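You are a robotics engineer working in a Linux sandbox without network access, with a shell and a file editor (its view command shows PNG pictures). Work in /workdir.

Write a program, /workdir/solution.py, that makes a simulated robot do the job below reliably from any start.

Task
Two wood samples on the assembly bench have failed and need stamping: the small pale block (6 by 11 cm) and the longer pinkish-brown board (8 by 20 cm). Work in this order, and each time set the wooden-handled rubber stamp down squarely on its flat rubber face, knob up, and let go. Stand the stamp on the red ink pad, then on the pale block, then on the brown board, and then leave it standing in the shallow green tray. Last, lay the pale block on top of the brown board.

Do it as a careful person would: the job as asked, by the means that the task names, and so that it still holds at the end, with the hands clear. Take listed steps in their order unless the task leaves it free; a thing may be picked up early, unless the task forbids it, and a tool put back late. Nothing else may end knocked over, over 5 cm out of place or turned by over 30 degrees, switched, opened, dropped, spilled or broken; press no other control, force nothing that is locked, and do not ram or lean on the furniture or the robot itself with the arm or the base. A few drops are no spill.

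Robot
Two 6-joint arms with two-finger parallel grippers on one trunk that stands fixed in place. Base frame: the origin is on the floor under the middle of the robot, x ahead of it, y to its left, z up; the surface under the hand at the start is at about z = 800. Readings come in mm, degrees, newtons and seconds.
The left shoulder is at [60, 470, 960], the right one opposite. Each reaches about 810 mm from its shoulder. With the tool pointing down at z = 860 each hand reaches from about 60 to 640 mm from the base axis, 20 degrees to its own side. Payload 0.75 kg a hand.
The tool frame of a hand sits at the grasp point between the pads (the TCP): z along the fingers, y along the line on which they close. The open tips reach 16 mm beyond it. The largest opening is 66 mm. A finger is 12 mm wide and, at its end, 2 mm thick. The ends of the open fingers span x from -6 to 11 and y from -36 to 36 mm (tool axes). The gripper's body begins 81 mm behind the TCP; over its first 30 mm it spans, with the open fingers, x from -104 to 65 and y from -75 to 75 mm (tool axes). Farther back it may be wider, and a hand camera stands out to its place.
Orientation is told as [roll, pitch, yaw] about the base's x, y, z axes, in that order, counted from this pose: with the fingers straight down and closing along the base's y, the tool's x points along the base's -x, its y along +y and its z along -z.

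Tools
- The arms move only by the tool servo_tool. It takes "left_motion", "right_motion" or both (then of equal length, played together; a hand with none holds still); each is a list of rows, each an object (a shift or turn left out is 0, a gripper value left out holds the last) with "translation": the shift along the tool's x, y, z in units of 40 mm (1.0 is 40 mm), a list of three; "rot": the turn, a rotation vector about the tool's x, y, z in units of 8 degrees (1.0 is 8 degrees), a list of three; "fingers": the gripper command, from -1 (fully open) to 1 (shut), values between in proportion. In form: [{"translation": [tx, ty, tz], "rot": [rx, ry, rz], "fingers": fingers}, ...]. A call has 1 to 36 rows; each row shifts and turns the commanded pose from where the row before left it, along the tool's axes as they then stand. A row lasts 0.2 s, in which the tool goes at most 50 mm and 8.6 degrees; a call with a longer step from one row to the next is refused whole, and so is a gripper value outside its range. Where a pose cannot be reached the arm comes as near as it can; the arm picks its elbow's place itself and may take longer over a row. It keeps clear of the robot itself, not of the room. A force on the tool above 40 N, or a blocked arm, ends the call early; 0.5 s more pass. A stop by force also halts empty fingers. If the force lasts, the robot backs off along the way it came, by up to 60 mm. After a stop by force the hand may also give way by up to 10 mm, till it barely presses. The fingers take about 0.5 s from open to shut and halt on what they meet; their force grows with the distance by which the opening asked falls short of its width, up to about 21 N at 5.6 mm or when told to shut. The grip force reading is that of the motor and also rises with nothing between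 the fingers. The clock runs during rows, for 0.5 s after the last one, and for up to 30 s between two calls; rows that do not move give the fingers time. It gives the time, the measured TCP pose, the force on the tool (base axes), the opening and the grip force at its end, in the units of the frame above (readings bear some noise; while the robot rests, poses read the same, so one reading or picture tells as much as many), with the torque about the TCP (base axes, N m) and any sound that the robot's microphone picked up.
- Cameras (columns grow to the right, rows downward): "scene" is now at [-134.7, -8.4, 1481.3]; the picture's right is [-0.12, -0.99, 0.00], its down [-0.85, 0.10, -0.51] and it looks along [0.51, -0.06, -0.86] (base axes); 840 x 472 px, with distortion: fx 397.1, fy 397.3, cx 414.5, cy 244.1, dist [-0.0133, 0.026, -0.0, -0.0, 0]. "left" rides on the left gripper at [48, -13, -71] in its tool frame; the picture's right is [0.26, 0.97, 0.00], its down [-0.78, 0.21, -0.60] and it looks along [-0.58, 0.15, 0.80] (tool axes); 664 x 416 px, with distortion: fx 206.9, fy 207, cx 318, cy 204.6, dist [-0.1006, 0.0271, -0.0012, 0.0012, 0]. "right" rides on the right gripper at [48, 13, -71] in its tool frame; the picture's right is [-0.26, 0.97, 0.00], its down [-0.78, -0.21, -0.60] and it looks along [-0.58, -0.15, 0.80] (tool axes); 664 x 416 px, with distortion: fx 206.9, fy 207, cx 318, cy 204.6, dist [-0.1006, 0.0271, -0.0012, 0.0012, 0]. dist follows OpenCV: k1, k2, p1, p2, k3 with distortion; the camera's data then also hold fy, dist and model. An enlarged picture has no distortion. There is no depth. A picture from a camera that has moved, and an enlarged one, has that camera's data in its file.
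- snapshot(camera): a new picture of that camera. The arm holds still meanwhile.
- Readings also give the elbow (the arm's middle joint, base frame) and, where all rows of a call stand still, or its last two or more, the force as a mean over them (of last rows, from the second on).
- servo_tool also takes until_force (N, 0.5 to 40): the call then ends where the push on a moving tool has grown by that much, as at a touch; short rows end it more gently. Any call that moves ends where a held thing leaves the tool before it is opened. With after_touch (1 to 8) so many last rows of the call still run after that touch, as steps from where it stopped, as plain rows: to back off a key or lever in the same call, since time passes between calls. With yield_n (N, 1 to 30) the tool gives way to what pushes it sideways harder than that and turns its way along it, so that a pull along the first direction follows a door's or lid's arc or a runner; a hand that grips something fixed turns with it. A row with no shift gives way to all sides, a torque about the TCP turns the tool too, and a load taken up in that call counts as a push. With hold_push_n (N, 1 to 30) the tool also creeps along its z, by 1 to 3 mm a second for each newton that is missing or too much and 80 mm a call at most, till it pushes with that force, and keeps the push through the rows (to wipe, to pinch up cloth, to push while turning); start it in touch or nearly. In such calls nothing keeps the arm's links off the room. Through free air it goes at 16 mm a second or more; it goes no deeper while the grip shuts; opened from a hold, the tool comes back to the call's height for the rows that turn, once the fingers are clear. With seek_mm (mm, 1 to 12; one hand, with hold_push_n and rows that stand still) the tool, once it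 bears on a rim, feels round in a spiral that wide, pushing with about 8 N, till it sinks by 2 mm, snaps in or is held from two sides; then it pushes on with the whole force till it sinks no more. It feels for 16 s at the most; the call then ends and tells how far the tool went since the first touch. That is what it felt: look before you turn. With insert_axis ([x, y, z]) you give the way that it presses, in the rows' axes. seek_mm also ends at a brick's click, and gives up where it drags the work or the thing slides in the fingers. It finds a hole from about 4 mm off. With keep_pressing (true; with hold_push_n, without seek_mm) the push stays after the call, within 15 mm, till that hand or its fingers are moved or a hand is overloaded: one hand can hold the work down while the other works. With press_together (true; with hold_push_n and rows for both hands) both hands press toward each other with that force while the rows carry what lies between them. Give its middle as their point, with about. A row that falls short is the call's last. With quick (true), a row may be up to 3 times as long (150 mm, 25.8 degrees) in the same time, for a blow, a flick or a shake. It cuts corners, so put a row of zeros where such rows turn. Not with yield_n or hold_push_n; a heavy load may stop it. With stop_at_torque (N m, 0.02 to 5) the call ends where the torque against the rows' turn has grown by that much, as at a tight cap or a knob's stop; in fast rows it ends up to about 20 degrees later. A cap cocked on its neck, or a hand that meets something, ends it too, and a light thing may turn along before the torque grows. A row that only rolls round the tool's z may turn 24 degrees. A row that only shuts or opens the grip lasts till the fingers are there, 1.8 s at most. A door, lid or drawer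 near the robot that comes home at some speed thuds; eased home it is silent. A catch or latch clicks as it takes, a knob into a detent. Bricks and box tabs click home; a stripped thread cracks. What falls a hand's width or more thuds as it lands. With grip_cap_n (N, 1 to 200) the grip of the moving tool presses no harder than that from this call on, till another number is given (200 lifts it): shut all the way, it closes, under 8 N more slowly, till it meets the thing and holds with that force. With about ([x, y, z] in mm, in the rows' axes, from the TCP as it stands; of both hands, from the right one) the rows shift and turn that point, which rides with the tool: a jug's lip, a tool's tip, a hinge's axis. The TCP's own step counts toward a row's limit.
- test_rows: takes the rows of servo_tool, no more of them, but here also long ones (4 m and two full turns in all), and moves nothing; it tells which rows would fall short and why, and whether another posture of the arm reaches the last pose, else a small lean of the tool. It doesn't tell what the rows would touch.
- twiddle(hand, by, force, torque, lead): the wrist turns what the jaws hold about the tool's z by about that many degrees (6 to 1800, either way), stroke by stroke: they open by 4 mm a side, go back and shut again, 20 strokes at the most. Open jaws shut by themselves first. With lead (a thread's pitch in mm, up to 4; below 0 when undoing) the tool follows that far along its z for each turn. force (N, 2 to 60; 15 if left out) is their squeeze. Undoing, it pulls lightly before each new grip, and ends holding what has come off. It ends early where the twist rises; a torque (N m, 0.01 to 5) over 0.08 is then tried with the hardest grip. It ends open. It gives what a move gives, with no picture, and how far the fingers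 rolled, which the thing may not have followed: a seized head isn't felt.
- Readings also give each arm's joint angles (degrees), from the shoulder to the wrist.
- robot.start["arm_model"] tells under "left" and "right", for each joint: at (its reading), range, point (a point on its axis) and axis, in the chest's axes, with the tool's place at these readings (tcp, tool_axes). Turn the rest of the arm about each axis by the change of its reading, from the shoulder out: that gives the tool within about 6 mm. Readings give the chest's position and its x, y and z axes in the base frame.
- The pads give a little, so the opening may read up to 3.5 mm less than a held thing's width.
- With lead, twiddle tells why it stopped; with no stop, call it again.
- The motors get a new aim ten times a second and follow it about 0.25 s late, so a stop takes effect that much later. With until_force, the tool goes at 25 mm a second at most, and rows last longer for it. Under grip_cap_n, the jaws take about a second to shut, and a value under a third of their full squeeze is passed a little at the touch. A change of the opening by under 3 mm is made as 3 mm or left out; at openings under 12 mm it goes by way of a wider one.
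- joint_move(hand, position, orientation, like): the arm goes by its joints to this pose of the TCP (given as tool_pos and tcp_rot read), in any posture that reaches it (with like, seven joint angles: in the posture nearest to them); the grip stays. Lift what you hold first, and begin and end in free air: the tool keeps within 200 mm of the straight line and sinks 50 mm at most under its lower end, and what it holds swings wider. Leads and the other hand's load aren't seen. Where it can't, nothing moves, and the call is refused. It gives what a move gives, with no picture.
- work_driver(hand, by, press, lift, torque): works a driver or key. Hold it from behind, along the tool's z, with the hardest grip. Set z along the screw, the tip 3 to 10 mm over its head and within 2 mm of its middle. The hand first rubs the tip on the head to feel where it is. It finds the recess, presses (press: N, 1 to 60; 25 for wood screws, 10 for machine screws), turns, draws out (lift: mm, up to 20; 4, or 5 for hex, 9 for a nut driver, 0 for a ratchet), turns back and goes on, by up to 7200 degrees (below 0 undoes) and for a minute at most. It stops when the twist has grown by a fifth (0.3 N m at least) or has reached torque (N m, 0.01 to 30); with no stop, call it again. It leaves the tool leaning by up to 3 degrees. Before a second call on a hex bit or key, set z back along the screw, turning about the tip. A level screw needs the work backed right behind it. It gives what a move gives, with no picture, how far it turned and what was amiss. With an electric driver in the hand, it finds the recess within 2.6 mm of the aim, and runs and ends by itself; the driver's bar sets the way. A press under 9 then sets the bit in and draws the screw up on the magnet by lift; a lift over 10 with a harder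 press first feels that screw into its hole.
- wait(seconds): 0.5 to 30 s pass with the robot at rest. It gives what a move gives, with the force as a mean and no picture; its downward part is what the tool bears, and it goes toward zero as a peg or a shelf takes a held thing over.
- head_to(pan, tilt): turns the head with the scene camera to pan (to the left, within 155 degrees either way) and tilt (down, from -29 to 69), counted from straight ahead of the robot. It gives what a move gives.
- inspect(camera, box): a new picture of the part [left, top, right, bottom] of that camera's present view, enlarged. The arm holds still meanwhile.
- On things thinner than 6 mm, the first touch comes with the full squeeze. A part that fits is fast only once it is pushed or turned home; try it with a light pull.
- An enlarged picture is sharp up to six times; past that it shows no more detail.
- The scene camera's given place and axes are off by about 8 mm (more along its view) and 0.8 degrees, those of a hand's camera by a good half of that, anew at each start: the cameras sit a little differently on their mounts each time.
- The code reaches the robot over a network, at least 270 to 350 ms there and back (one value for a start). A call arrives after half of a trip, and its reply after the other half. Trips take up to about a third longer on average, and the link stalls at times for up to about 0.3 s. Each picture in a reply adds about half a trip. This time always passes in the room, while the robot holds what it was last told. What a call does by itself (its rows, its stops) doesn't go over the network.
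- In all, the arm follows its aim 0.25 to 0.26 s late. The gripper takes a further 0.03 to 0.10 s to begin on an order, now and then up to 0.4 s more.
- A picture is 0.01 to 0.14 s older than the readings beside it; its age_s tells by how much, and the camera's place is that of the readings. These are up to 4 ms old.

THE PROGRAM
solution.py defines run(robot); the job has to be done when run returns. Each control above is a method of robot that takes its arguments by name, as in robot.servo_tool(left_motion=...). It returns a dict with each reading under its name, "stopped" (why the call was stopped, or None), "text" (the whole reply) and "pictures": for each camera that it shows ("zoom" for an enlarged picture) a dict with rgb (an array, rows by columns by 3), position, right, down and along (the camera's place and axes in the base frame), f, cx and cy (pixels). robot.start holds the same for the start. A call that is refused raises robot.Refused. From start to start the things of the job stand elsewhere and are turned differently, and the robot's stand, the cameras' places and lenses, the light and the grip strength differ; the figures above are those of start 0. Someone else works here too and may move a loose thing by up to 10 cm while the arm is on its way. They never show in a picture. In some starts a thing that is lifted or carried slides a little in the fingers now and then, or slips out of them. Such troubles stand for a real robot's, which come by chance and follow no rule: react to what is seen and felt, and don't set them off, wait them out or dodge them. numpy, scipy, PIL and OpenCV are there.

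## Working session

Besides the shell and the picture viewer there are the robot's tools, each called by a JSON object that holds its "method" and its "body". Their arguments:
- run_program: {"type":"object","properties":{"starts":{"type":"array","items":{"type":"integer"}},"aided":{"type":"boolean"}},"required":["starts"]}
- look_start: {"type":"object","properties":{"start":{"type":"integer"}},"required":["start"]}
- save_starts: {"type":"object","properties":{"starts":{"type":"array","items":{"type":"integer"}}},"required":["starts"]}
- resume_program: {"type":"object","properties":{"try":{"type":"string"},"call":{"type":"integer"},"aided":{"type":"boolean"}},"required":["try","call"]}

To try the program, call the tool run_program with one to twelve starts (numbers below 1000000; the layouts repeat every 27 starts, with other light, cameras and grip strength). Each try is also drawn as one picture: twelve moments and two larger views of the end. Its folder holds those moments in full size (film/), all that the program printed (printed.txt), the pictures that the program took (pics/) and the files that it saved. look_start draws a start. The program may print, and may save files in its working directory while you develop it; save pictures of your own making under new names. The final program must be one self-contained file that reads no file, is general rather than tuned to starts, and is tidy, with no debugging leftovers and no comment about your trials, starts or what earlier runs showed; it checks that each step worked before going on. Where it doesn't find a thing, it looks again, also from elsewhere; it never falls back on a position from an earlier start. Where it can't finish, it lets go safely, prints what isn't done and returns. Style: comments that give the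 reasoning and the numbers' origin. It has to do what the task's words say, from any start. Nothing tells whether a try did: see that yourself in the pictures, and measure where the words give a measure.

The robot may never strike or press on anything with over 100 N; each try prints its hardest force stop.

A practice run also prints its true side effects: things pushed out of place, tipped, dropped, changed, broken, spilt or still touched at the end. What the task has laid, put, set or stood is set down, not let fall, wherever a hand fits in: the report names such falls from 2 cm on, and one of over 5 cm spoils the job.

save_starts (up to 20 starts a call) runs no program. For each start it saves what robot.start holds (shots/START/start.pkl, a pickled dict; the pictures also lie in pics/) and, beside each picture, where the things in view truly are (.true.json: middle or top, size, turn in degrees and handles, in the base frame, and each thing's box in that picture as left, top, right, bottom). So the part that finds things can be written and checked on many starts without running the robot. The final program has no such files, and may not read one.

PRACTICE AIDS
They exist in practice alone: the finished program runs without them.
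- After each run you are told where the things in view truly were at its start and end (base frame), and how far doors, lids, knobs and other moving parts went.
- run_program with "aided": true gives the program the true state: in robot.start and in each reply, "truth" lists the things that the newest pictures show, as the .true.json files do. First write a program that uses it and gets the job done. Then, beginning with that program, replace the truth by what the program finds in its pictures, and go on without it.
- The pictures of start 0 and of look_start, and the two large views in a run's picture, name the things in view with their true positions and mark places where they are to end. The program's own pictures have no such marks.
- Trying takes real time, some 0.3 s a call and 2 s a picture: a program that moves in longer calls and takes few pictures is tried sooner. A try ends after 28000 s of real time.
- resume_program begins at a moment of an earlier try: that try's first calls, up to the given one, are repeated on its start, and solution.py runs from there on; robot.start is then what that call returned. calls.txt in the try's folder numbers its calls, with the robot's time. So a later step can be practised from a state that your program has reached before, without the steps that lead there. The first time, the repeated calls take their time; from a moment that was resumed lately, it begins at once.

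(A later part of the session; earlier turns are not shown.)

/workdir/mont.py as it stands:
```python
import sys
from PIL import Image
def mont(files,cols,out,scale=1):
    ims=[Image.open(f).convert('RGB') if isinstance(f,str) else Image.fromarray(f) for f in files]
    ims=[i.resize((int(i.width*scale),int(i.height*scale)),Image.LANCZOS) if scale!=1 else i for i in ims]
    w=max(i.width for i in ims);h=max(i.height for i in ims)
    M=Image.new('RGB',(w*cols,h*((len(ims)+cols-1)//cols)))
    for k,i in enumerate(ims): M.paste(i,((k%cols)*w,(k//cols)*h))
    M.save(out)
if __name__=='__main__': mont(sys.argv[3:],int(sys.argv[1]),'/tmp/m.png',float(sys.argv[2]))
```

{"method": "run_program", "body": {"starts": [7,16], "aided": true}}

```text
start 7: the program crashed; ended at 13 s after 9 calls; force stops 0; side effects: none; picture: runs/007_start7/film.png
truly, at the start (base frame, mm): rubber stamp middle [426.0, 241.0, 839.0], turned 146.0 degrees; ink pad top [543.0, 251.0, 814.0], turned -175.0 degrees; ash test piece middle [260.0, 383.0, 809.0], turned -150.0 degrees; walnut sample board middle [288.0, 130.0, 815.0], turned -88.0 degrees; kit tray top [601.0, 56.0, 804.0], turned -169.0 degrees; stool leg middle [500.0, -470.0, 814.0], turned -90.0 degrees; stool leg middle [550.0, -470.0, 814.0], turned -90.0 degrees; stool leg middle [600.0, -470.0, 814.0], turned -90.0 degrees; ink pad middle [546.0, 215.0, 808.0], turned -175.0 degrees; carpenter pencil middle [475.0, 577.0, 803.0], turned -92.0 degrees; pencilled panel middle [590.0, -720.0, 808.0], turned 0.0 degrees
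truly, at the end (base frame, mm): rubber stamp middle [426.0, 241.0, 839.0], turned 146.0 degrees; ink pad top [543.0, 251.0, 814.0], turned -175.0 degrees; ash test piece middle [260.0, 383.0, 809.0], turned -150.0 degrees; walnut sample board middle [288.0, 130.0, 815.0], turned -88.0 degrees; kit tray top [601.0, 56.0, 804.0], turned -169.0 degrees; ink pad middle [546.0, 215.0, 808.0], turned -175.0 degrees; palm sander run button middle [738.0, 90.0, 900.0], slid to -0.0 (shut 0.0, open 5.0); kit tray middle [601.0, 56.0, 815.0], turned -169.0 degrees; sander battery middle [780.0, 90.0, 934.0], turned -90.0 degrees; cordless driver trigger middle [797.0, 260.0, 948.0], slid to -0.0 (shut 0.0, open 5.0); palm sander middle [807.0, 90.0, 863.0], turned -90.0 degrees; cordless driver direction slider middle [820.0, 236.0, 978.0], slid to -0.0 (shut 0.0, open 12.0); palm sander pad middle [780.0, 90.0, 806.0], turned to 0.0 degrees (shut 0.0, open 360.0); cordless driver middle [820.0, 260.0, 925.0], turned -90.0 degrees; driver battery middle [820.0, 260.0, 1039.0], turned -90.0 degrees; abrasives drawer middle [390.0, 95.0, 668.0], slid to 0.0 (shut 0.0, open 312.0)
truly, parts that move: palm sander run button slides from 0 (shut) to 5 (open) mm: -0 at the start, -0 to -0 on the way, -0 at the end; cordless driver trigger slides from 0 (shut) to 5 (open) mm: -0 at the start, -0 to -0 on the way, -0 at the end; palm sander pad turns from 0 (shut) to 360 (open) degrees: 0 at the start, 0 to 0 on the way, 0 at the end; cordless driver direction slider slides from 0 (shut) to 12 (open) mm: -0 at the start, -0 to -0 on the way, -0 at the end; abrasives drawer slides from 0 (shut) to 312 (open) mm: 0 at the start, 0 to 0 on the way, 0 at the end
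left q [34.8 29.  70.6 -0.3 46.2  0.1] model [-0.    0.16  0.39 -0.   -0.06 -0.  ]
Traceback (most recent call last):
  File "solution.py", line 121, in run
    dq=k*np.array([1,.8,-1.2,1,1,1]); r=go(h,nudged(P,step_between(base,K.forward(q+dq)[0][0])),n)
                                        ~~^^^^^^^^^^^^^^^^^^^^^^^^^^^^^^^^^^^^^^^^^^^^^^^^^^^^^^^^
  File "solution.py", line 112, in go
    r=robot.servo_tool(**{h+'_motion':rows}); cmd[h]=goal; return r
Refused: row 1 steps farther than a row can; nothing moved

start 16: the program crashed; ended at 16 s after 9 calls; force stops 0; side effects: none; picture: runs/007_start16/film.png
truly, at the start (base frame, mm): rubber stamp middle [496.0, 292.0, 839.0], turned -97.0 degrees; ink pad top [589.0, 261.0, 814.0], turned -109.0 degrees; ash test piece middle [376.0, 345.0, 809.0], turned 41.0 degrees; walnut sample board middle [305.0, 183.0, 815.0], turned -167.0 degrees; kit tray top [453.0, -45.0, 804.0], turned -100.0 degrees; kit tray middle [453.0, -45.0, 815.0], turned -100.0 degrees; carpenter pencil middle [475.0, 577.0, 803.0], turned -92.0 degrees; ink pad middle [623.0, 249.0, 808.0], turned -109.0 degrees; moisture meter middle [570.0, 678.0, 814.0], turned 0.0 degrees; thickness gauge lifting lever middle [805.0, 550.0, 1017.0], turned to -0.0 degrees (shut 0.0, open 35.0); beech dowel middle [670.0, 610.0, 805.0], turned -80.0 degrees
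truly, at the end (base frame, mm): rubber stamp middle [496.0, 292.0, 839.0], turned -97.0 degrees; ink pad top [589.0, 261.0, 814.0], turned -109.0 degrees; ash test piece middle [376.0, 345.0, 809.0], turned 41.0 degrees; walnut sample board middle [305.0, 183.0, 815.0], turned -167.0 degrees; kit tray top [453.0, -45.0, 804.0], turned -100.0 degrees; palm sander run button middle [738.0, 90.0, 900.0], slid to -0.0 (shut 0.0, open 5.0); ink pad middle [623.0, 249.0, 808.0], turned -109.0 degrees; sander battery middle [780.0, 90.0, 934.0], turned -90.0 degrees; palm sander middle [807.0, 90.0, 863.0], turned -90.0 degrees; cordless driver middle [820.0, 260.0, 925.0], turned -90.0 degrees; palm sander pad middle [780.0, 90.0, 806.0], turned to 0.0 degrees (shut 0.0, open 360.0); driver battery middle [820.0, 260.0, 1039.0], turned -90.0 degrees; kit tray middle [453.0, -45.0, 815.0], turned -100.0 degrees; abrasives drawer middle [390.0, 95.0, 668.0], slid to 0.0 (shut 0.0, open 312.0); stool leg middle [500.0, -470.0, 814.0], turned -90.0 degrees; glue tub middle [960.0, 140.0, 825.0], turned -90.0 degrees
truly, parts that move: thickness gauge lifting lever turns from 0 (shut) to 35 (open) degrees: -0 at the start, -0 to -0 on the way, -0 at the end; palm sander run button slides from 0 (shut) to 5 (open) mm: -0 at the start, -0 to -0 on the way, -0 at the end; cordless driver trigger slides from 0 (shut) to 5 (open) mm: -0 at the start, -0 to -0 on the way, -0 at the end; palm sander pad turns from 0 (shut) to 360 (open) degrees: 0 at the start, 0 to 0 on the way, 0 at the end; cordless driver direction slider slides from 0 (shut) to 12 (open) mm: -0 at the start, -0 to -0 on the way, -0 at the end; abrasives drawer slides from 0 (shut) to 312 (open) mm: 0 at the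 start, 0 to 0 on the way, 0 at the end
left q [34.9 29.2 69.9 -0.6 46.5  0.4] model [-0.11 -0.06 -0.45  0.02  0.04 -0.04]
Traceback (most recent call last):
  File "solution.py", line 121, in run
    dq=k*np.array([1,.8,-1.2,1,1,1]); r=go(h,nudged(P,step_between(base,K.forward(q+dq)[0][0])),n)
                                        ~~^^^^^^^^^^^^^^^^^^^^^^^^^^^^^^^^^^^^^^^^^^^^^^^^^^^^^^^^
  File "solution.py", line 112, in go
    r=robot.servo_tool(**{h+'_motion':rows}); cmd[h]=goal; return r
Refused: row 1 steps farther than a row can; nothing moved
```

```bash
cd /workdir && ls -la . src dev runs | head -120 && cat src/a_geometry.py src/b_shapes.py
```

```text
.:
total 52
drwxr-xr-x  8 agent agent 4096 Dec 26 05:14 .
drwxr-xr-x 22 root  root  4096 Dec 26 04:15 ..
drwxr-xr-x  2 agent agent 4096 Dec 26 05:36 dev
-rw-r--r--  1 agent agent  570 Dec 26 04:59 mont.py
drwxr-xr-x  2 agent agent 4096 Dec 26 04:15 pics
drwxr-xr-x 12 agent agent 4096 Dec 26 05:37 runs
drwxr-xr-x 42 agent agent 4096 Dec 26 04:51 shots
-rw-r--r--  1 agent agent 5198 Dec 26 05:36 solution.py
drwxr-xr-x  2 agent agent 4096 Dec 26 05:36 src
drwxr-xr-x  3 agent agent 4096 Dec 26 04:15 start0
-rw-r--r--  1 agent agent  825 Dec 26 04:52 tab.py
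-rw-r--r--  1 agent agent  915 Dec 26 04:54 tab2.py

dev:
total 72
drwxr-xr-x 2 agent agent 4096 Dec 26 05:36 .
drwxr-xr-x 8 agent agent 4096 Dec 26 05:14 ..
-rw-r--r-- 1 agent agent 1107 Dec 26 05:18 c1.py
-rw-r--r-- 1 agent agent  584 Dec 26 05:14 common.py
-rw-r--r-- 1 agent agent  946 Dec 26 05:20 e1.py
-rw-r--r-- 1 agent agent 1624 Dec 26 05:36 exp_j.py
-rw-r--r-- 1 agent agent  845 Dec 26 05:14 f1.py
-rw-r--r-- 1 agent agent 2590 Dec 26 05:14 f2.py
-rw-r--r-- 1 agent agent 4789 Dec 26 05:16 g1.py
-rw-r--r-- 1 agent agent  489 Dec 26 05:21 p1.py
-rw-r--r-- 1 agent agent 2757 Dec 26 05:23 p2.py
-rw-r--r-- 1 agent agent 2007 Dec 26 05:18 s1.py
-rw-r--r-- 1 agent agent 1626 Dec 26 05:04 t1.py
-rw-r--r-- 1 agent agent  879 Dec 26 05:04 t2.py
-rw-r--r-- 1 agent agent  655 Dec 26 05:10 t3.py
-rw-r--r-- 1 agent agent  433 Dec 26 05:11 t4.py
-rw-r--r-- 1 agent agent 3963 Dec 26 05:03 v0.py

runs:
total 48
drwxr-xr-x 12 agent agent 4096 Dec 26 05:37 .
drwxr-xr-x  8 agent agent 4096 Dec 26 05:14 ..
drwxr-xr-x  4 agent agent 4096 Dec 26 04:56 003_start0
drwxr-xr-x  4 agent agent 4096 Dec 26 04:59 004_start0
drwxr-xr-x  4 agent agent 4096 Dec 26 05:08 005_start1
drwxr-xr-x  4 agent agent 4096 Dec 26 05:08 005_start12
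drwxr-xr-x  4 agent agent 4096 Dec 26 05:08 005_start19
drwxr-xr-x  4 agent agent 4096 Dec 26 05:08 005_start22
drwxr-xr-x  4 agent agent 4096 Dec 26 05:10 005_start8
drwxr-xr-x  4 agent agent 4096 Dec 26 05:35 006_start7
drwxr-xr-x  4 agent agent 4096 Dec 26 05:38 007_start16
drwxr-xr-x  4 agent agent 4096 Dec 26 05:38 007_start7

src:
total 44
drwxr-xr-x 2 agent agent 4096 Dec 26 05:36 .
drwxr-xr-x 8 agent agent 4096 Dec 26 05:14 ..
-rw-r--r-- 1 agent agent 1785 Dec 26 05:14 a_geometry.py
-rw-r--r-- 1 agent agent 4029 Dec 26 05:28 b_shapes.py
-rw-r--r-- 1 agent agent 6279 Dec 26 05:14 c_views.py
-rw-r--r-- 1 agent agent 6184 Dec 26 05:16 d_bench.py
-rw-r--r-- 1 agent agent 4178 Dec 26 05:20 e_search.py
-rw-r--r-- 1 agent agent 1789 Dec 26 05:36 f_kinematics.py
import itertools
from collections import namedtuple

import cv2
import numpy as np
from scipy.optimize import least_squares
from scipy.spatial.transform import Rotation

# ---------------------------------------------------------------------------
# Poses: 4 x 4 matrices, in mm and degrees
# ---------------------------------------------------------------------------

BENCH_Z = 800.0
DOWN = np.diag([-1.0, 1.0, -1.0])  # the tool's axes at roll = pitch = yaw = 0


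def pose(position=(0, 0, 0), axes=None):
    matrix = np.eye(4)
    matrix[:3, 3] = position
    if axes is not None:
        matrix[:3, :3] = axes
    return matrix


def turn(vector):
    return Rotation.from_rotvec(vector, degrees=True).as_matrix()


def turn_vector(axes):
    return Rotation.from_matrix(axes).as_rotvec(degrees=True)


def upright(x, y, z, yaw):
    return pose((x, y, z), turn((0, 0, yaw)))


def inverse(matrix):
    return np.linalg.inv(matrix)


def apply(matrix, points):
    return np.asarray(points) @ matrix[:3, :3].T + matrix[:3, 3]


def nudged(matrix, step):
    """The pose shifted by step[:3] and turned about its own origin by step[3:], in base axes."""
    step = np.append(step, np.zeros(6 - len(step)))
    return pose(matrix[:3, 3] + step[:3], turn(step[3:]) @ matrix[:3, :3])


def step_between(start, end):
    """The step that `nudged` needs to get from start to end."""
    return np.append(end[:3, 3] - start[:3, 3], turn_vector(end[:3, :3] @ start[:3, :3].T))


def yaw_of(matrix):
    return np.degrees(np.arctan2(matrix[1, 0], matrix[0, 0]))


def tilt_of(matrix):
    return np.degrees(np.arccos(np.clip(matrix[2, 2], -1, 1)))


def norm(vectors):
    return np.linalg.norm(vectors, axis=-1)


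def unit(vectors):
    return vectors / (norm(vectors)[..., None] + 1e-9)


# ---------------------------------------------------------------------------
# Shapes: unions of convex parts, with the origin in the middle of the underside
# ---------------------------------------------------------------------------

def rectangle(length, width, z):
    return np.array([(i * length / 2, j * width / 2, z) for i in (-1, 1) for j in (-1, 1)])


def slab(length, width, low, high, bevel):
    """Corners of a box with bevelled edges."""
    cut = 2 * bevel
    return np.vstack([rectangle(length - cut, width - cut, z) for z in (low, high)]
                     + [rectangle(length - a, width - b, z) for a, b in ((cut, 0), (0, cut))
                        for z in (low + bevel, high - bevel)])


def turned_part(profile):
    """Corners of a part turned on a lathe; the profile lists (height, radius)."""
    angles = np.radians(np.arange(0, 360, 15))
    return np.array([(r * np.cos(a), r * np.sin(a), z) for z, r in profile for a in angles])


# parts: front to back as seen from above; face: a flat face whose rim shows as well;
# size: length, width and height of the surface that a thing can stand on;
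# tint: how its colour differs from the bench's, see View.tint.
Shape = namedtuple("Shape", "name parts face size tint")

STAMP = Shape("stamp",
              [turned_part([(34.5, 7.2), (56, 15.8), (62, 16), (67, 15.1), (71.2, 12.5), (78, 0.1)]),
               turned_part([(15.5, 8.7), (34.5, 7.2)]),
               np.vstack([slab(62, 30, 1.5, 15.5, 1.5), rectangle(59, 27, 0)])],
              None, (62, 30, 78), (-0.16, 0.12, 0.22))
PAD = Shape("ink pad", [slab(108.5, 70, 0, 16.8, 1)], rectangle(99, 62, 14), (96, 58, 14), (-0.8, 0.79, -0.09))
BLOCK = Shape("pale block", [slab(110, 60, 0, 18, 1)], rectangle(109, 59, 17.5), (110, 60, 18), (0.18, -0.01, 0.03))
BOARD = Shape("brown board", [slab(200, 80, 0, 30, 1)], rectangle(199, 79, 29.5), (200, 80, 30), (-0.09, 0.09, 0.06))
TRAY = Shape("green tray", [np.vstack([slab(178, 116.5, 22, 31, 1.5), rectangle(168, 107.5, 0)])],
             rectangle(160, 102, 28.5), (154, 94, 4), (-0.04, -0.38, 0.14))


def flatten(points, eye, towards):
    """The points as a pinhole camera at the eye, aimed at `towards`, would picture them."""
    along = unit(towards - eye)
    across = unit(np.cross(along, (0.6, 0.8, 0.01)))
    local = (points - eye) @ np.array([across, np.cross(along, across), along]).T
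    return np.float32(1000 * local[:, :2] / np.maximum(local[:, 2:], 1e-3))


def rim(corners, eye, count):
    """Evenly spread points on the outline of a convex part, and the outline's direction there."""
    flat = flatten(corners, eye, eye + unit(corners - eye).mean(0))
    order = cv2.convexHull(flat, returnPoints=False).ravel()
    order = np.append(order, order[0])
    walked = np.append(0, np.cumsum(norm(np.diff(unit(corners[order] - eye), axis=0))))
    stations = (np.arange(count) + 0.5) / count * walked[-1]
    points = np.stack([np.interp(stations, walked, corners[order, k]) for k in range(3)], -1)
    return points, unit(np.diff(corners[order], axis=0))[np.searchsorted(walked, stations) - 1]


def outline(shape, eye, count):
    """Points and directions of the edges that show from the eye, all in the shape's frame."""
    middle = np.vstack(shape.parts).mean(0)
    hulls = [cv2.convexHull(flatten(part, eye, middle)) for part in shape.parts]
    lengths = np.array([cv2.arcLength(hull, True) for hull in hulls])
    found = []
    for index, part in enumerate(shape.parts):
        points, directions = rim(part, eye, max(4, int(count * lengths[index] / lengths.sum())))
        free = np.array([all(cv2.pointPolygonTest(hull, tuple(map(float, spot)), True) < -2
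                             for other, hull in enumerate(hulls) if other != index)
                         for spot in flatten(points, eye, middle)])
        found.append((points[free], directions[free]))
    if shape.face is not None:
        found.append(rim(shape.face, eye, count // 2))
    return [np.vstack(column) for column in zip(*found)]
```

```bash
cd /workdir && cat src/c_views.py src/d_bench.py
```

```text
# ---------------------------------------------------------------------------
# Pictures, and fitting shapes to their edges
# ---------------------------------------------------------------------------

def blur(image, sigma):
    return cv2.GaussianBlur(image, (0, 0), sigma)


def sample(image, pixels):
    return cv2.remap(image, np.float32(pixels), None, cv2.INTER_LINEAR)


class View:
    """A picture with its lens, the camera's pose and a mask of the pixels that are of use."""

    def __init__(self, picture):
        self.rgb = np.ascontiguousarray(picture["rgb"])
        axes = np.array([picture["right"], picture["down"], picture["along"]]).T
        self.pose = pose(picture["position"], Rotation.from_matrix(axes).as_matrix())
        self.focal = np.array([picture["f"], picture.get("fy", picture["f"])])
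        self.centre = np.array([picture["cx"], picture["cy"]])
        self.distortion = picture.get("dist", np.zeros(5))
        self.clear = np.zeros(self.rgb.shape[:2], np.uint8)
        self.clear[4:-4, 4:-4] = 1
        # Wood on wood differs more in hue than in lightness, so hue counts double.
        self.lab = cv2.cvtColor(np.float32(self.rgb) / 255, cv2.COLOR_RGB2Lab) * np.float32([1, 2, 2])

    @property
    def eye(self):
        return self.pose[:3, 3]

    def project(self, points):
        """Pixels of points in the base frame; what lies behind the camera lands far outside."""
        local = (points - self.eye) @ self.pose[:3, :3]
        depth = np.maximum(local[..., 2], 0.2 * np.hypot(local[..., 0], local[..., 1]) + 1e-6)
        x, y = local[..., 0] / depth, local[..., 1] / depth
        if np.any(self.distortion):
            k1, k2, p1, p2, k3 = self.distortion
            r2 = np.minimum(x * x + y * y, 9)
            gain = 1 + r2 * (k1 + r2 * (k2 + r2 * k3))
            x, y = (x * gain + 2 * p1 * x * y + p2 * (r2 + 2 * x * x),
                    y * gain + 2 * p2 * x * y + p1 * (r2 + 2 * y * y))
        return np.stack([x, y], -1) * self.focal + self.centre

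    def without(self, parts, margin=4):
        """The mask of useful pixels, less what these convex parts cover."""
        mask = self.clear.copy()
        for part in parts:
            polygon = [np.int32(self.project(rim(part, self.eye, 120)[0]))]
            cv2.fillPoly(mask, polygon, 0)
            cv2.polylines(mask, polygon, True, 0, 2 * margin)
        return mask

    def normals(self, points, directions):
        tangent = unit(self.project(points + 0.1 * directions) - self.project(points))
        return tangent[:, ::-1] * (1, -1)

    def edges_near(self, pixels, normals, reach):
        """Offset along each normal of the strongest edge within reach, and its strength."""
        offsets = np.arange(-reach - 3, reach + 3.25, 0.5)
        line = pixels[:, None] + offsets[:, None] * normals[:, None]
        tangents = (normals[:, ::-1] * (1, -1))[:, None]
        profile = sum(sample(self.lab, line + k * tangents) for k in (-2, -1, 0, 1, 2)) / 5
        profile = cv2.GaussianBlur(profile, (9, 1), 1.5)
        slope = norm(profile[:, 2:] - profile[:, :-2])[:, 4:-4]
        offsets = offsets[5:-5]
        inner = slope[:, 1:-1]
        peaks = inner * (inner >= slope[:, :-2]) * (inner >= slope[:, 2:])
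        # Of two like edges the nearer is meant; the root keeps a bold stray one from winning.
        best = np.argmax(np.sqrt(peaks) * np.exp(-0.5 * (offsets[1:-1] / reach) ** 2), axis=1)
        rows = np.arange(len(pixels))
        before, peak, after = slope[rows, best], slope[rows, best + 1], slope[rows, best + 2]
        fraction = 0.5 * (before - after) / np.minimum(before - 2 * peak + after, -1e-6)
        return offsets[best + 1] + 0.5 * np.clip(fraction, -1, 1), peaks[rows, best]


# support: share of the visible outline that lies on an edge; seen: share that is in view.
Fit = namedtuple("Fit", "pose support seen")
EDGE_STRENGTH = 1.5  # Lab units a pixel: above the cameras' grain and most of the wood's figure


def fit_edges(view, edges, guess, spread, reaches, mask=None):
    """Moves a pose till the edges, given by edges(eye), lie on those of the picture.

    spread is how far each of the six components may plausibly differ from the guess;
    reaches are the pixel distances within which edges are sought, round after round.
    """
    mask = view.clear if mask is None else mask
    stiffness = np.diag(1 / np.square(np.maximum(spread, 1e-3)))
    current = guess
    for reach in reaches:
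        points, directions = edges(apply(inverse(current), view.eye))
        pixels = view.project(apply(current, points))
        shown = sample(mask, pixels[None])[0] > 0
        if shown.sum() < 12:
            return Fit(guess, 0.0, 0.0)
        points, pixels = points[shown], pixels[shown]
        normals = view.normals(apply(current, points), directions[shown] @ current[:3, :3].T)
        offsets, strengths = view.edges_near(pixels, normals, reach)
        slopes = np.stack([np.sum((view.project(apply(nudged(current, 0.01 * axis), points)) - pixels)
                                  * normals, -1) / 0.01 for axis in np.eye(6)], -1)
        strayed, step = step_between(guess, current), np.zeros(6)
        for width in np.geomspace(reach, max(0.7, reach / 4), 6):
            misses = offsets - slopes @ step
            # Neighbouring points share their errors, so about 40 of them count as independent.
            weights = (np.minimum(strengths / (2 * EDGE_STRENGTH), 1) / (1 + (misses / width) ** 2) ** 2
                       * 40 / len(shown) / max(0.5, reach / 4) ** 2)
            step = np.linalg.solve((slopes.T * weights) @ slopes + stiffness,
                                   (slopes.T * weights) @ offsets - stiffness @ strayed)
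        current = nudged(current, step)
    agrees = (np.abs(offsets - slopes @ step) < 1.5) & (strengths > EDGE_STRENGTH)
    return Fit(current, agrees.mean(), shown.mean())


def fit_shape(view, shape, guess, spread, slack, mask=None):
    """Fits a shape whose outline lies within about slack mm of the guess."""
    pixels = slack * view.focal[0] / norm(guess[:3, 3] - view.eye)
    reaches = np.round(np.geomspace(max(pixels, 3), 3, 5))
    return fit_edges(view, lambda eye: outline(shape, eye, 200), guess, spread, reaches, mask)


# ---------------------------------------------------------------------------
# The bench's grain as a map: it tells where a camera truly is
# ---------------------------------------------------------------------------

MAP_CORNER = np.array([130, -620])  # the map has a pixel a millimetre, rows along x
MAP_SIZE = np.array([700, 1300])


def bench_points(low, high, step=1):
    x, y = np.meshgrid(*[np.arange(a, b, step, dtype=np.float32) for a, b in zip(low, high)], indexing="ij")
    return np.stack([x, y, np.full_like(x, BENCH_Z)], -1)


def on_bench(eye, rays):
    return (eye + rays * (BENCH_Z - eye[2]) / rays[:, 2:])[:, :2]


def log_colour(rgb):
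    """Logs of brightness, red over green and green over blue: light and cast only add to these."""
    red, green, blue = np.moveaxis(np.log(np.float32(rgb) + 8), -1, 0)
    return np.stack([green, red - green, green - blue], -1)


def grain_of(view, mask, low, high):
    """The fine figure of the bare bench from above, and where there is any."""
    pixels = view.project(bench_points(low, high))
    colour = log_colour(sample(view.rgb, pixels))
    bare = sample(np.float32(mask), pixels) > 0.99
    if not bare.any():
        return np.float32(bare), bare
    # What is far darker or of another hue is clutter, which stands above the plane.
    lit = bare & (colour[..., 0] > np.percentile(colour[bare][::7, 0], 90) - 0.8)
    usual = np.median(colour[lit][::7], axis=0)
    bare = lit & (np.abs(blur(colour, 1.5) - usual)[..., 1:].max(-1) < 0.17)
    bare = cv2.erode(np.uint8(bare), np.ones((5, 5), np.uint8)) > 0
    fine, broad = (blur(colour[..., 0] * bare, sigma) / (blur(np.float32(bare), sigma) + 1e-4) for sigma in (1.2, 6))
    # Clipping at about 3 % contrast lets the faint grain count as much as the bold stains.
    return np.tanh((fine - broad) / 0.03) * bare, bare


class BenchMap:
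    def __init__(self, view, mask):
        self.grain, self.bare = grain_of(view, mask, MAP_CORNER, MAP_CORNER + MAP_SIZE)

    def match(self, view, mask, radius, half):
        """Finds patches of the view in the map.

        Returns the rays to them in the camera's axes, their places in the map and, for each,
        a 2 x 2 weight: a patch of straight grain fixes its place only across the grain.
        """
        span = 3 * (view.eye[2] - BENCH_Z)  # farther off, the bench is seen too flat
        low = np.int32(np.maximum(view.eye[:2] - span, MAP_CORNER))
        high = np.int32(np.minimum(view.eye[:2] + span, MAP_CORNER + MAP_SIZE))
        grain, bare = grain_of(view, mask, low, high)
        filled = cv2.blur(np.float32(bare), (2 * half + 1,) * 2, borderType=cv2.BORDER_CONSTANT)
        filled[:half] = filled[-half:] = filled[:, :half] = filled[:, -half:] = 0
        cells = np.argwhere(filled[::8, ::8] > 0.6) * 8
        distance = norm(cells + low - view.eye[:2])
        cells, distance = cells[distance < span], distance[distance < span]
        if len(cells) > 300:  # favour near patches, which the picture shows best
            chance = np.hypot(distance, span / 3) ** -3
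            cells = cells[np.random.default_rng(0).choice(len(cells), 300, False, chance / chance.sum())]
        margin = half + radius
        padded = np.pad(self.grain, margin)
        seen, mapped, weights = [], [], []
        for i, j in cells:
            a, b = (i, j) + low - MAP_CORNER
            score = cv2.matchTemplate(padded[a:a + 2 * margin + 1, b:b + 2 * margin + 1],
                                      grain[i - half:i + half + 1, j - half:j + half + 1], cv2.TM_CCORR_NORMED)
            _, peak, _, (column, row) = cv2.minMaxLoc(score)
            if peak < 0.4 or not (0 < row < 2 * radius and 0 < column < 2 * radius):
                continue
            s = score[row - 1:row + 2, column - 1:column + 2]
            mixed = (s[0, 2] + s[2, 0] - s[0, 0] - s[2, 2]) / 4
            sharpness = np.array([[2 * peak - s[0, 1] - s[2, 1], mixed], [mixed, 2 * peak - s[1, 0] - s[1, 2]]])
            if np.linalg.det(sharpness) < 1e-5:
                continue
            fraction = np.linalg.solve(sharpness, [(s[2, 1] - s[0, 1]) / 2, (s[1, 2] - s[1, 0]) / 2])
            seen.append((*(low + (i, j)), BENCH_Z))
            mapped.append((*(low + (i + row - radius, j + column - radius) + fraction), BENCH_Z))
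            weights.append(np.linalg.cholesky(sharpness / (1.05 - peak)).T * 3)
        rays = (np.reshape(seen, (-1, 3)) - view.eye) @ view.pose[:3, :3]
        return rays, np.reshape(mapped, (-1, 3)), np.reshape(weights, (-1, 2, 2))

    def locate(self, view, mask):
        """Corrects the view's pose to agree with the map; False, and no change, if it can't."""
        guess = view.pose
        for radius, half in ((45, 20), (10, 16), (4, 14)):
            rays, mapped, weights = self.match(view, mask, radius, half)
            if len(rays) < 12:
                break
            if radius == 45:
                # The wide search brings many false matches: keep those that agree within 0.7 degrees.
                found, _, _, agreeing = cv2.solvePnPRansac(
                    mapped, rays[:, :2] / rays[:, 2:], np.eye(3), None, iterationsCount=500,
                    reprojectionError=0.012, flags=cv2.SOLVEPNP_AP3P)
                if not found:
                    break
                rays, mapped, weights = (column[agreeing.ravel()] for column in (rays, mapped, weights))

            def misses(step):
                camera = nudged(guess, step)
                gap = on_bench(camera[:3, 3], rays @ camera[:3, :3].T) - mapped[:, :2]
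                return np.append(np.einsum("nij,nj->ni", weights, gap), step / (15, 15, 15, 4, 4, 4))

            best = least_squares(misses, step_between(guess, view.pose), loss="cauchy", f_scale=radius / 4)
            view.pose = nudged(guess, best.x)
            view.dbg = (len(rays), int((norm(best.fun[:-6].reshape(-1, 2)) < 1.5).sum()), np.sqrt(np.diag(np.linalg.inv(best.jac.T @ best.jac))))
        else:
            agreeing = norm(best.fun[:-6].reshape(-1, 2)) < 1.5
            if agreeing.sum() >= 20 and agreeing.mean() > 0.4:
                return True
        view.pose = guess
        return False
```

```bash
cd /workdir && cat src/e_search.py src/f_kinematics.py dev/common.py dev/exp_j.py
```

```text
# ---------------------------------------------------------------------------
# Searching a picture for a shape
# ---------------------------------------------------------------------------

WORK_AREA = np.array([(190, -520), (740, 560)])  # all of the bench that the hands can reach
DIRECTIONS = 12


def edge_maps(view, mask, scale):
    """For each of several directions, how near a pixel is to an edge that runs across it (0 to 1)."""
    small = blur(cv2.resize(view.lab, None, fx=scale, fy=scale, interpolation=cv2.INTER_AREA), 0.8)
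    dx, dy = (cv2.Sobel(small, cv2.CV_32F, *order, scale=1 / 8) for order in ((1, 0), (0, 1)))
    angles = np.arange(DIRECTIONS) * np.pi / DIRECTIONS
    slopes = np.float32([norm(dx * np.cos(angle) + dy * np.sin(angle)) for angle in angles])
    across = np.clip((slopes - 1.5 * np.roll(slopes, DIRECTIONS // 2, 0)) / (2 * EDGE_STRENGTH), 0, 1)
    maps = np.array([cv2.dilate(layer, np.ones((5, 5), np.uint8)) for layer in across])
    # What can't be seen speaks neither for a place nor against it.
    maps[:, cv2.resize(mask, small.shape[1::-1], interpolation=cv2.INTER_NEAREST) == 0] = 0.3
    return np.pad(maps, ((0, 0), (1, 1), (1, 1)), constant_values=0.3)


def has_tint(view, shape, points):
    """Whether the picture has about the shape's colour at these points.

    The colour is taken relative to the bench's, which rids it of the light and the camera's cast.
    """
    smooth = blur(view.rgb, 2)
    bench = log_colour(sample(smooth, view.project(bench_points(*WORK_AREA, 10)))).reshape(-1, 3)
    usual = np.median(bench[bench[:, 0] > np.percentile(bench[:, 0], 90) - 0.6], axis=0)
    pixels = view.project(points)
    colours = np.vstack([sample(smooth, chunk[None])[0] for chunk in np.array_split(pixels, 8) if len(chunk)])
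    leeway = np.array([0.22, 0.07, 0.09]) + 0.5 * np.abs(shape.tint)
    return np.all(np.abs(log_colour(colours) - usual - shape.tint) < leeway, axis=-1)


def search(view, shape, spots, rest, mask, spread, keep=6):
    """The best fits of a shape that rests at one of these spots, turned any way about the vertical.

    rest is its pose relative to the spot, before that turn.
    """
    if not len(spots):
        return []
    distance = np.median(norm(spots - view.eye))
    scale = min(1.0, distance / view.focal[0] / 1.3)  # 1.3 mm a pixel: edges count within 3 mm
    maps = edge_maps(view, mask, scale)
    last = np.array(maps.shape[:0:-1]) - 1
    # Upright, every shape looks the same after half a turn. A step moves its ends by 5 mm.
    extent = norm(apply(rest, np.vstack(shape.parts))[:, :2]).max()
    yaws = np.arange(0, 180 if tilt_of(rest) < 1 else 360, np.degrees(5 / extent))
    # Spots close together show the same edges, so they share one outline.
    _, groups = np.unique(np.floor(spots[:, :2] / (0.25 * distance)), axis=0, return_inverse=True)
    trials = []
    for group in range(groups.max() + 1):
        members = spots[groups == group]
        middle = members.mean(0)
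        for yaw in yaws:
            placed = upright(*middle, yaw) @ rest
            points, directions = outline(shape, apply(inverse(placed), view.eye), 40)
            points = apply(placed, points)
            normals = view.normals(points, directions @ placed[:3, :3].T)
            layers = np.int32(np.round(np.arctan2(*normals.T[::-1]) * DIRECTIONS / np.pi)) % DIRECTIONS
            pixels = view.project(points + (members - middle)[:, None])
            columns, rows = np.moveaxis(np.int32(np.clip((pixels + 0.5) * scale + 1, 0, last)), -1, 0)
            scores = maps[layers, rows, columns].mean(1)
            trials.append((scores.max(), upright(*members[scores.argmax()], yaw) @ rest))
    picked = []
    for _, trial in sorted(trials, key=lambda pair: -pair[0]):
        steps = [step_between(other, trial) for other in picked]
        if all(norm(step[:3]) > 8 or norm(step[3:]) > 15 for step in steps):
            picked.append(trial)
        if len(picked) == keep:
            break
    return sorted((fit_shape(view, shape, trial, spread, 4, mask) for trial in picked), key=merit, reverse=True)


def merit(fit):
    return fit.support * np.sqrt(fit.seen)


# ---------------------------------------------------------------------------
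# The arm's joints
# ---------------------------------------------------------------------------

class Kinematics:
    """Poses of the tool from the six joint angles, and back; all methods take batches."""

    def __init__(self, start, side):
        model = start["arm_model"][side]
        self.moving = [k for k, (low, high) in enumerate(model["range"]) if high > low]
        chest = pose(start["chest position"], np.transpose(start["chest axes"]))
        self.home, self.limits = (np.array(model[key])[self.moving] for key in ("at", "range"))
        self.points = apply(chest, np.array(model["point"])[self.moving])
        self.axes = unit(np.array(model["axis"])[self.moving] @ chest[:3, :3].T)
        self.tool = chest @ pose(model["tcp"], Rotation.from_matrix(np.transpose(model["tool_axes"])).as_matrix())

    def forward(self, angles):
        """The tool's poses, and their Jacobians (mm and degrees for each degree of a joint)."""
        angles = np.atleast_2d(angles)
        chain = np.tile(np.eye(4), (len(angles), 1, 1))
        axes, points = [], []
        for axis, point, angle in zip(self.axes, self.points, (angles - self.home).T):
            axes.append(chain[:, :3, :3] @ axis)
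            points.append(chain[:, :3, :3] @ point + chain[:, :3, 3])
            joint = np.tile(np.eye(4), (len(angles), 1, 1))
            joint[:, :3, :3] = turn(np.outer(angle, axis))
            joint[:, :3, 3] = point - joint[:, :3, :3] @ point
            chain = chain @ joint
        tools, axes = chain @ self.tool, np.array(axes)
        sweeps = np.radians(np.cross(axes, tools[:, :3, 3] - np.array(points)))
        return tools, np.concatenate([sweeps, axes], -1).transpose(1, 2, 0)

import glob,pickle,time,sys,json,os
sys.path.insert(0,'/workdir')
from mont import mont
for f in sorted(glob.glob('/workdir/src/*.py')): exec(compile(open(f).read(),f,'exec'))
np.set_printoptions(precision=2,suppress=True,linewidth=160)
def draw(view,items,scale=1,im=None):
    im=cv2.resize(view.rgb,None,fx=scale,fy=scale,interpolation=cv2.INTER_CUBIC) if im is None else im
    for shape,P in items:
        pts,_=outline(shape,apply(inverse(P),view.eye),160)
        for u in view.project(apply(P,pts)): cv2.circle(im,tuple(np.int32((u+.5)*scale)),1,(0,60,255),-1)
    return im
def toolpose(r,h): return pose(r[h+'_tool_pos'],Rotation.from_euler('xyz',r[h+'_tcp_rot'],degrees=True).as_matrix()@DOWN)
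def run(robot):
    np.set_printoptions(precision=2,suppress=True,linewidth=150)
    cmd={h:toolpose(robot.start,h) for h in ('left','right')}
    def go(h,goal,n=None):
        s=step_between(cmd[h],goal); n=n or int(max(1,np.ceil(norm(s[:3])/30),np.ceil(norm(s[3:])/6))); rows=[]
        for i in range(n):
            a=nudged(cmd[h],s*i/n); rows.append({'translation':list(s[:3]/n@a[:3,:3]/40),'rot':list(s[3:]/n@a[:3,:3]/8)})
        r=robot.servo_tool(**{h+'_motion':rows}); cmd[h]=goal; return r
    L=lambda p,az,ln: pose(p,turn((0,0,az))@turn((0,-ln,0))@DOWN)
    go('right',L([220,-470,1080],0,0))
    for h,sg in (('left',1),('right',-1)):
        K=Kinematics(robot.start,h)
        for P in (L([560,120*sg,980],-35*sg,35),L([340,274*sg,950],-35*sg,10)):
            r=go(h,P); q=np.array(r[h+'_joint angles'])[K.moving]; T,J=K.forward(q); print(h,'q',q,'model',step_between(T[0],toolpose(r,h)))
            base=K.forward(q)[0][0]; out=[]
            for k,n in ((3,3),(3.3,1),(3.6,1),(-3,6),(-3.3,1),(-3.6,1),(3,1)):
                dq=k*np.array([1,.8,-1.2,1,1,1]); r=go(h,nudged(P,step_between(base,K.forward(q+dq)[0][0])),n)
                J=K.forward(np.array(r[h+'_joint angles'])[K.moving])[1][0]
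                out.append(np.linalg.solve(J,step_between(toolpose(r,h),cmd[h])))
            o=np.array(out); print(' c',(o[1:3].mean(0)-o[4:6].mean(0))/2,'g',(o[1:3].mean(0)+o[4:6].mean(0))/2)
            if h=='left' and P[0,3]>500: print(o)
        go(h,L([220,470*sg,1080],0,0))
```

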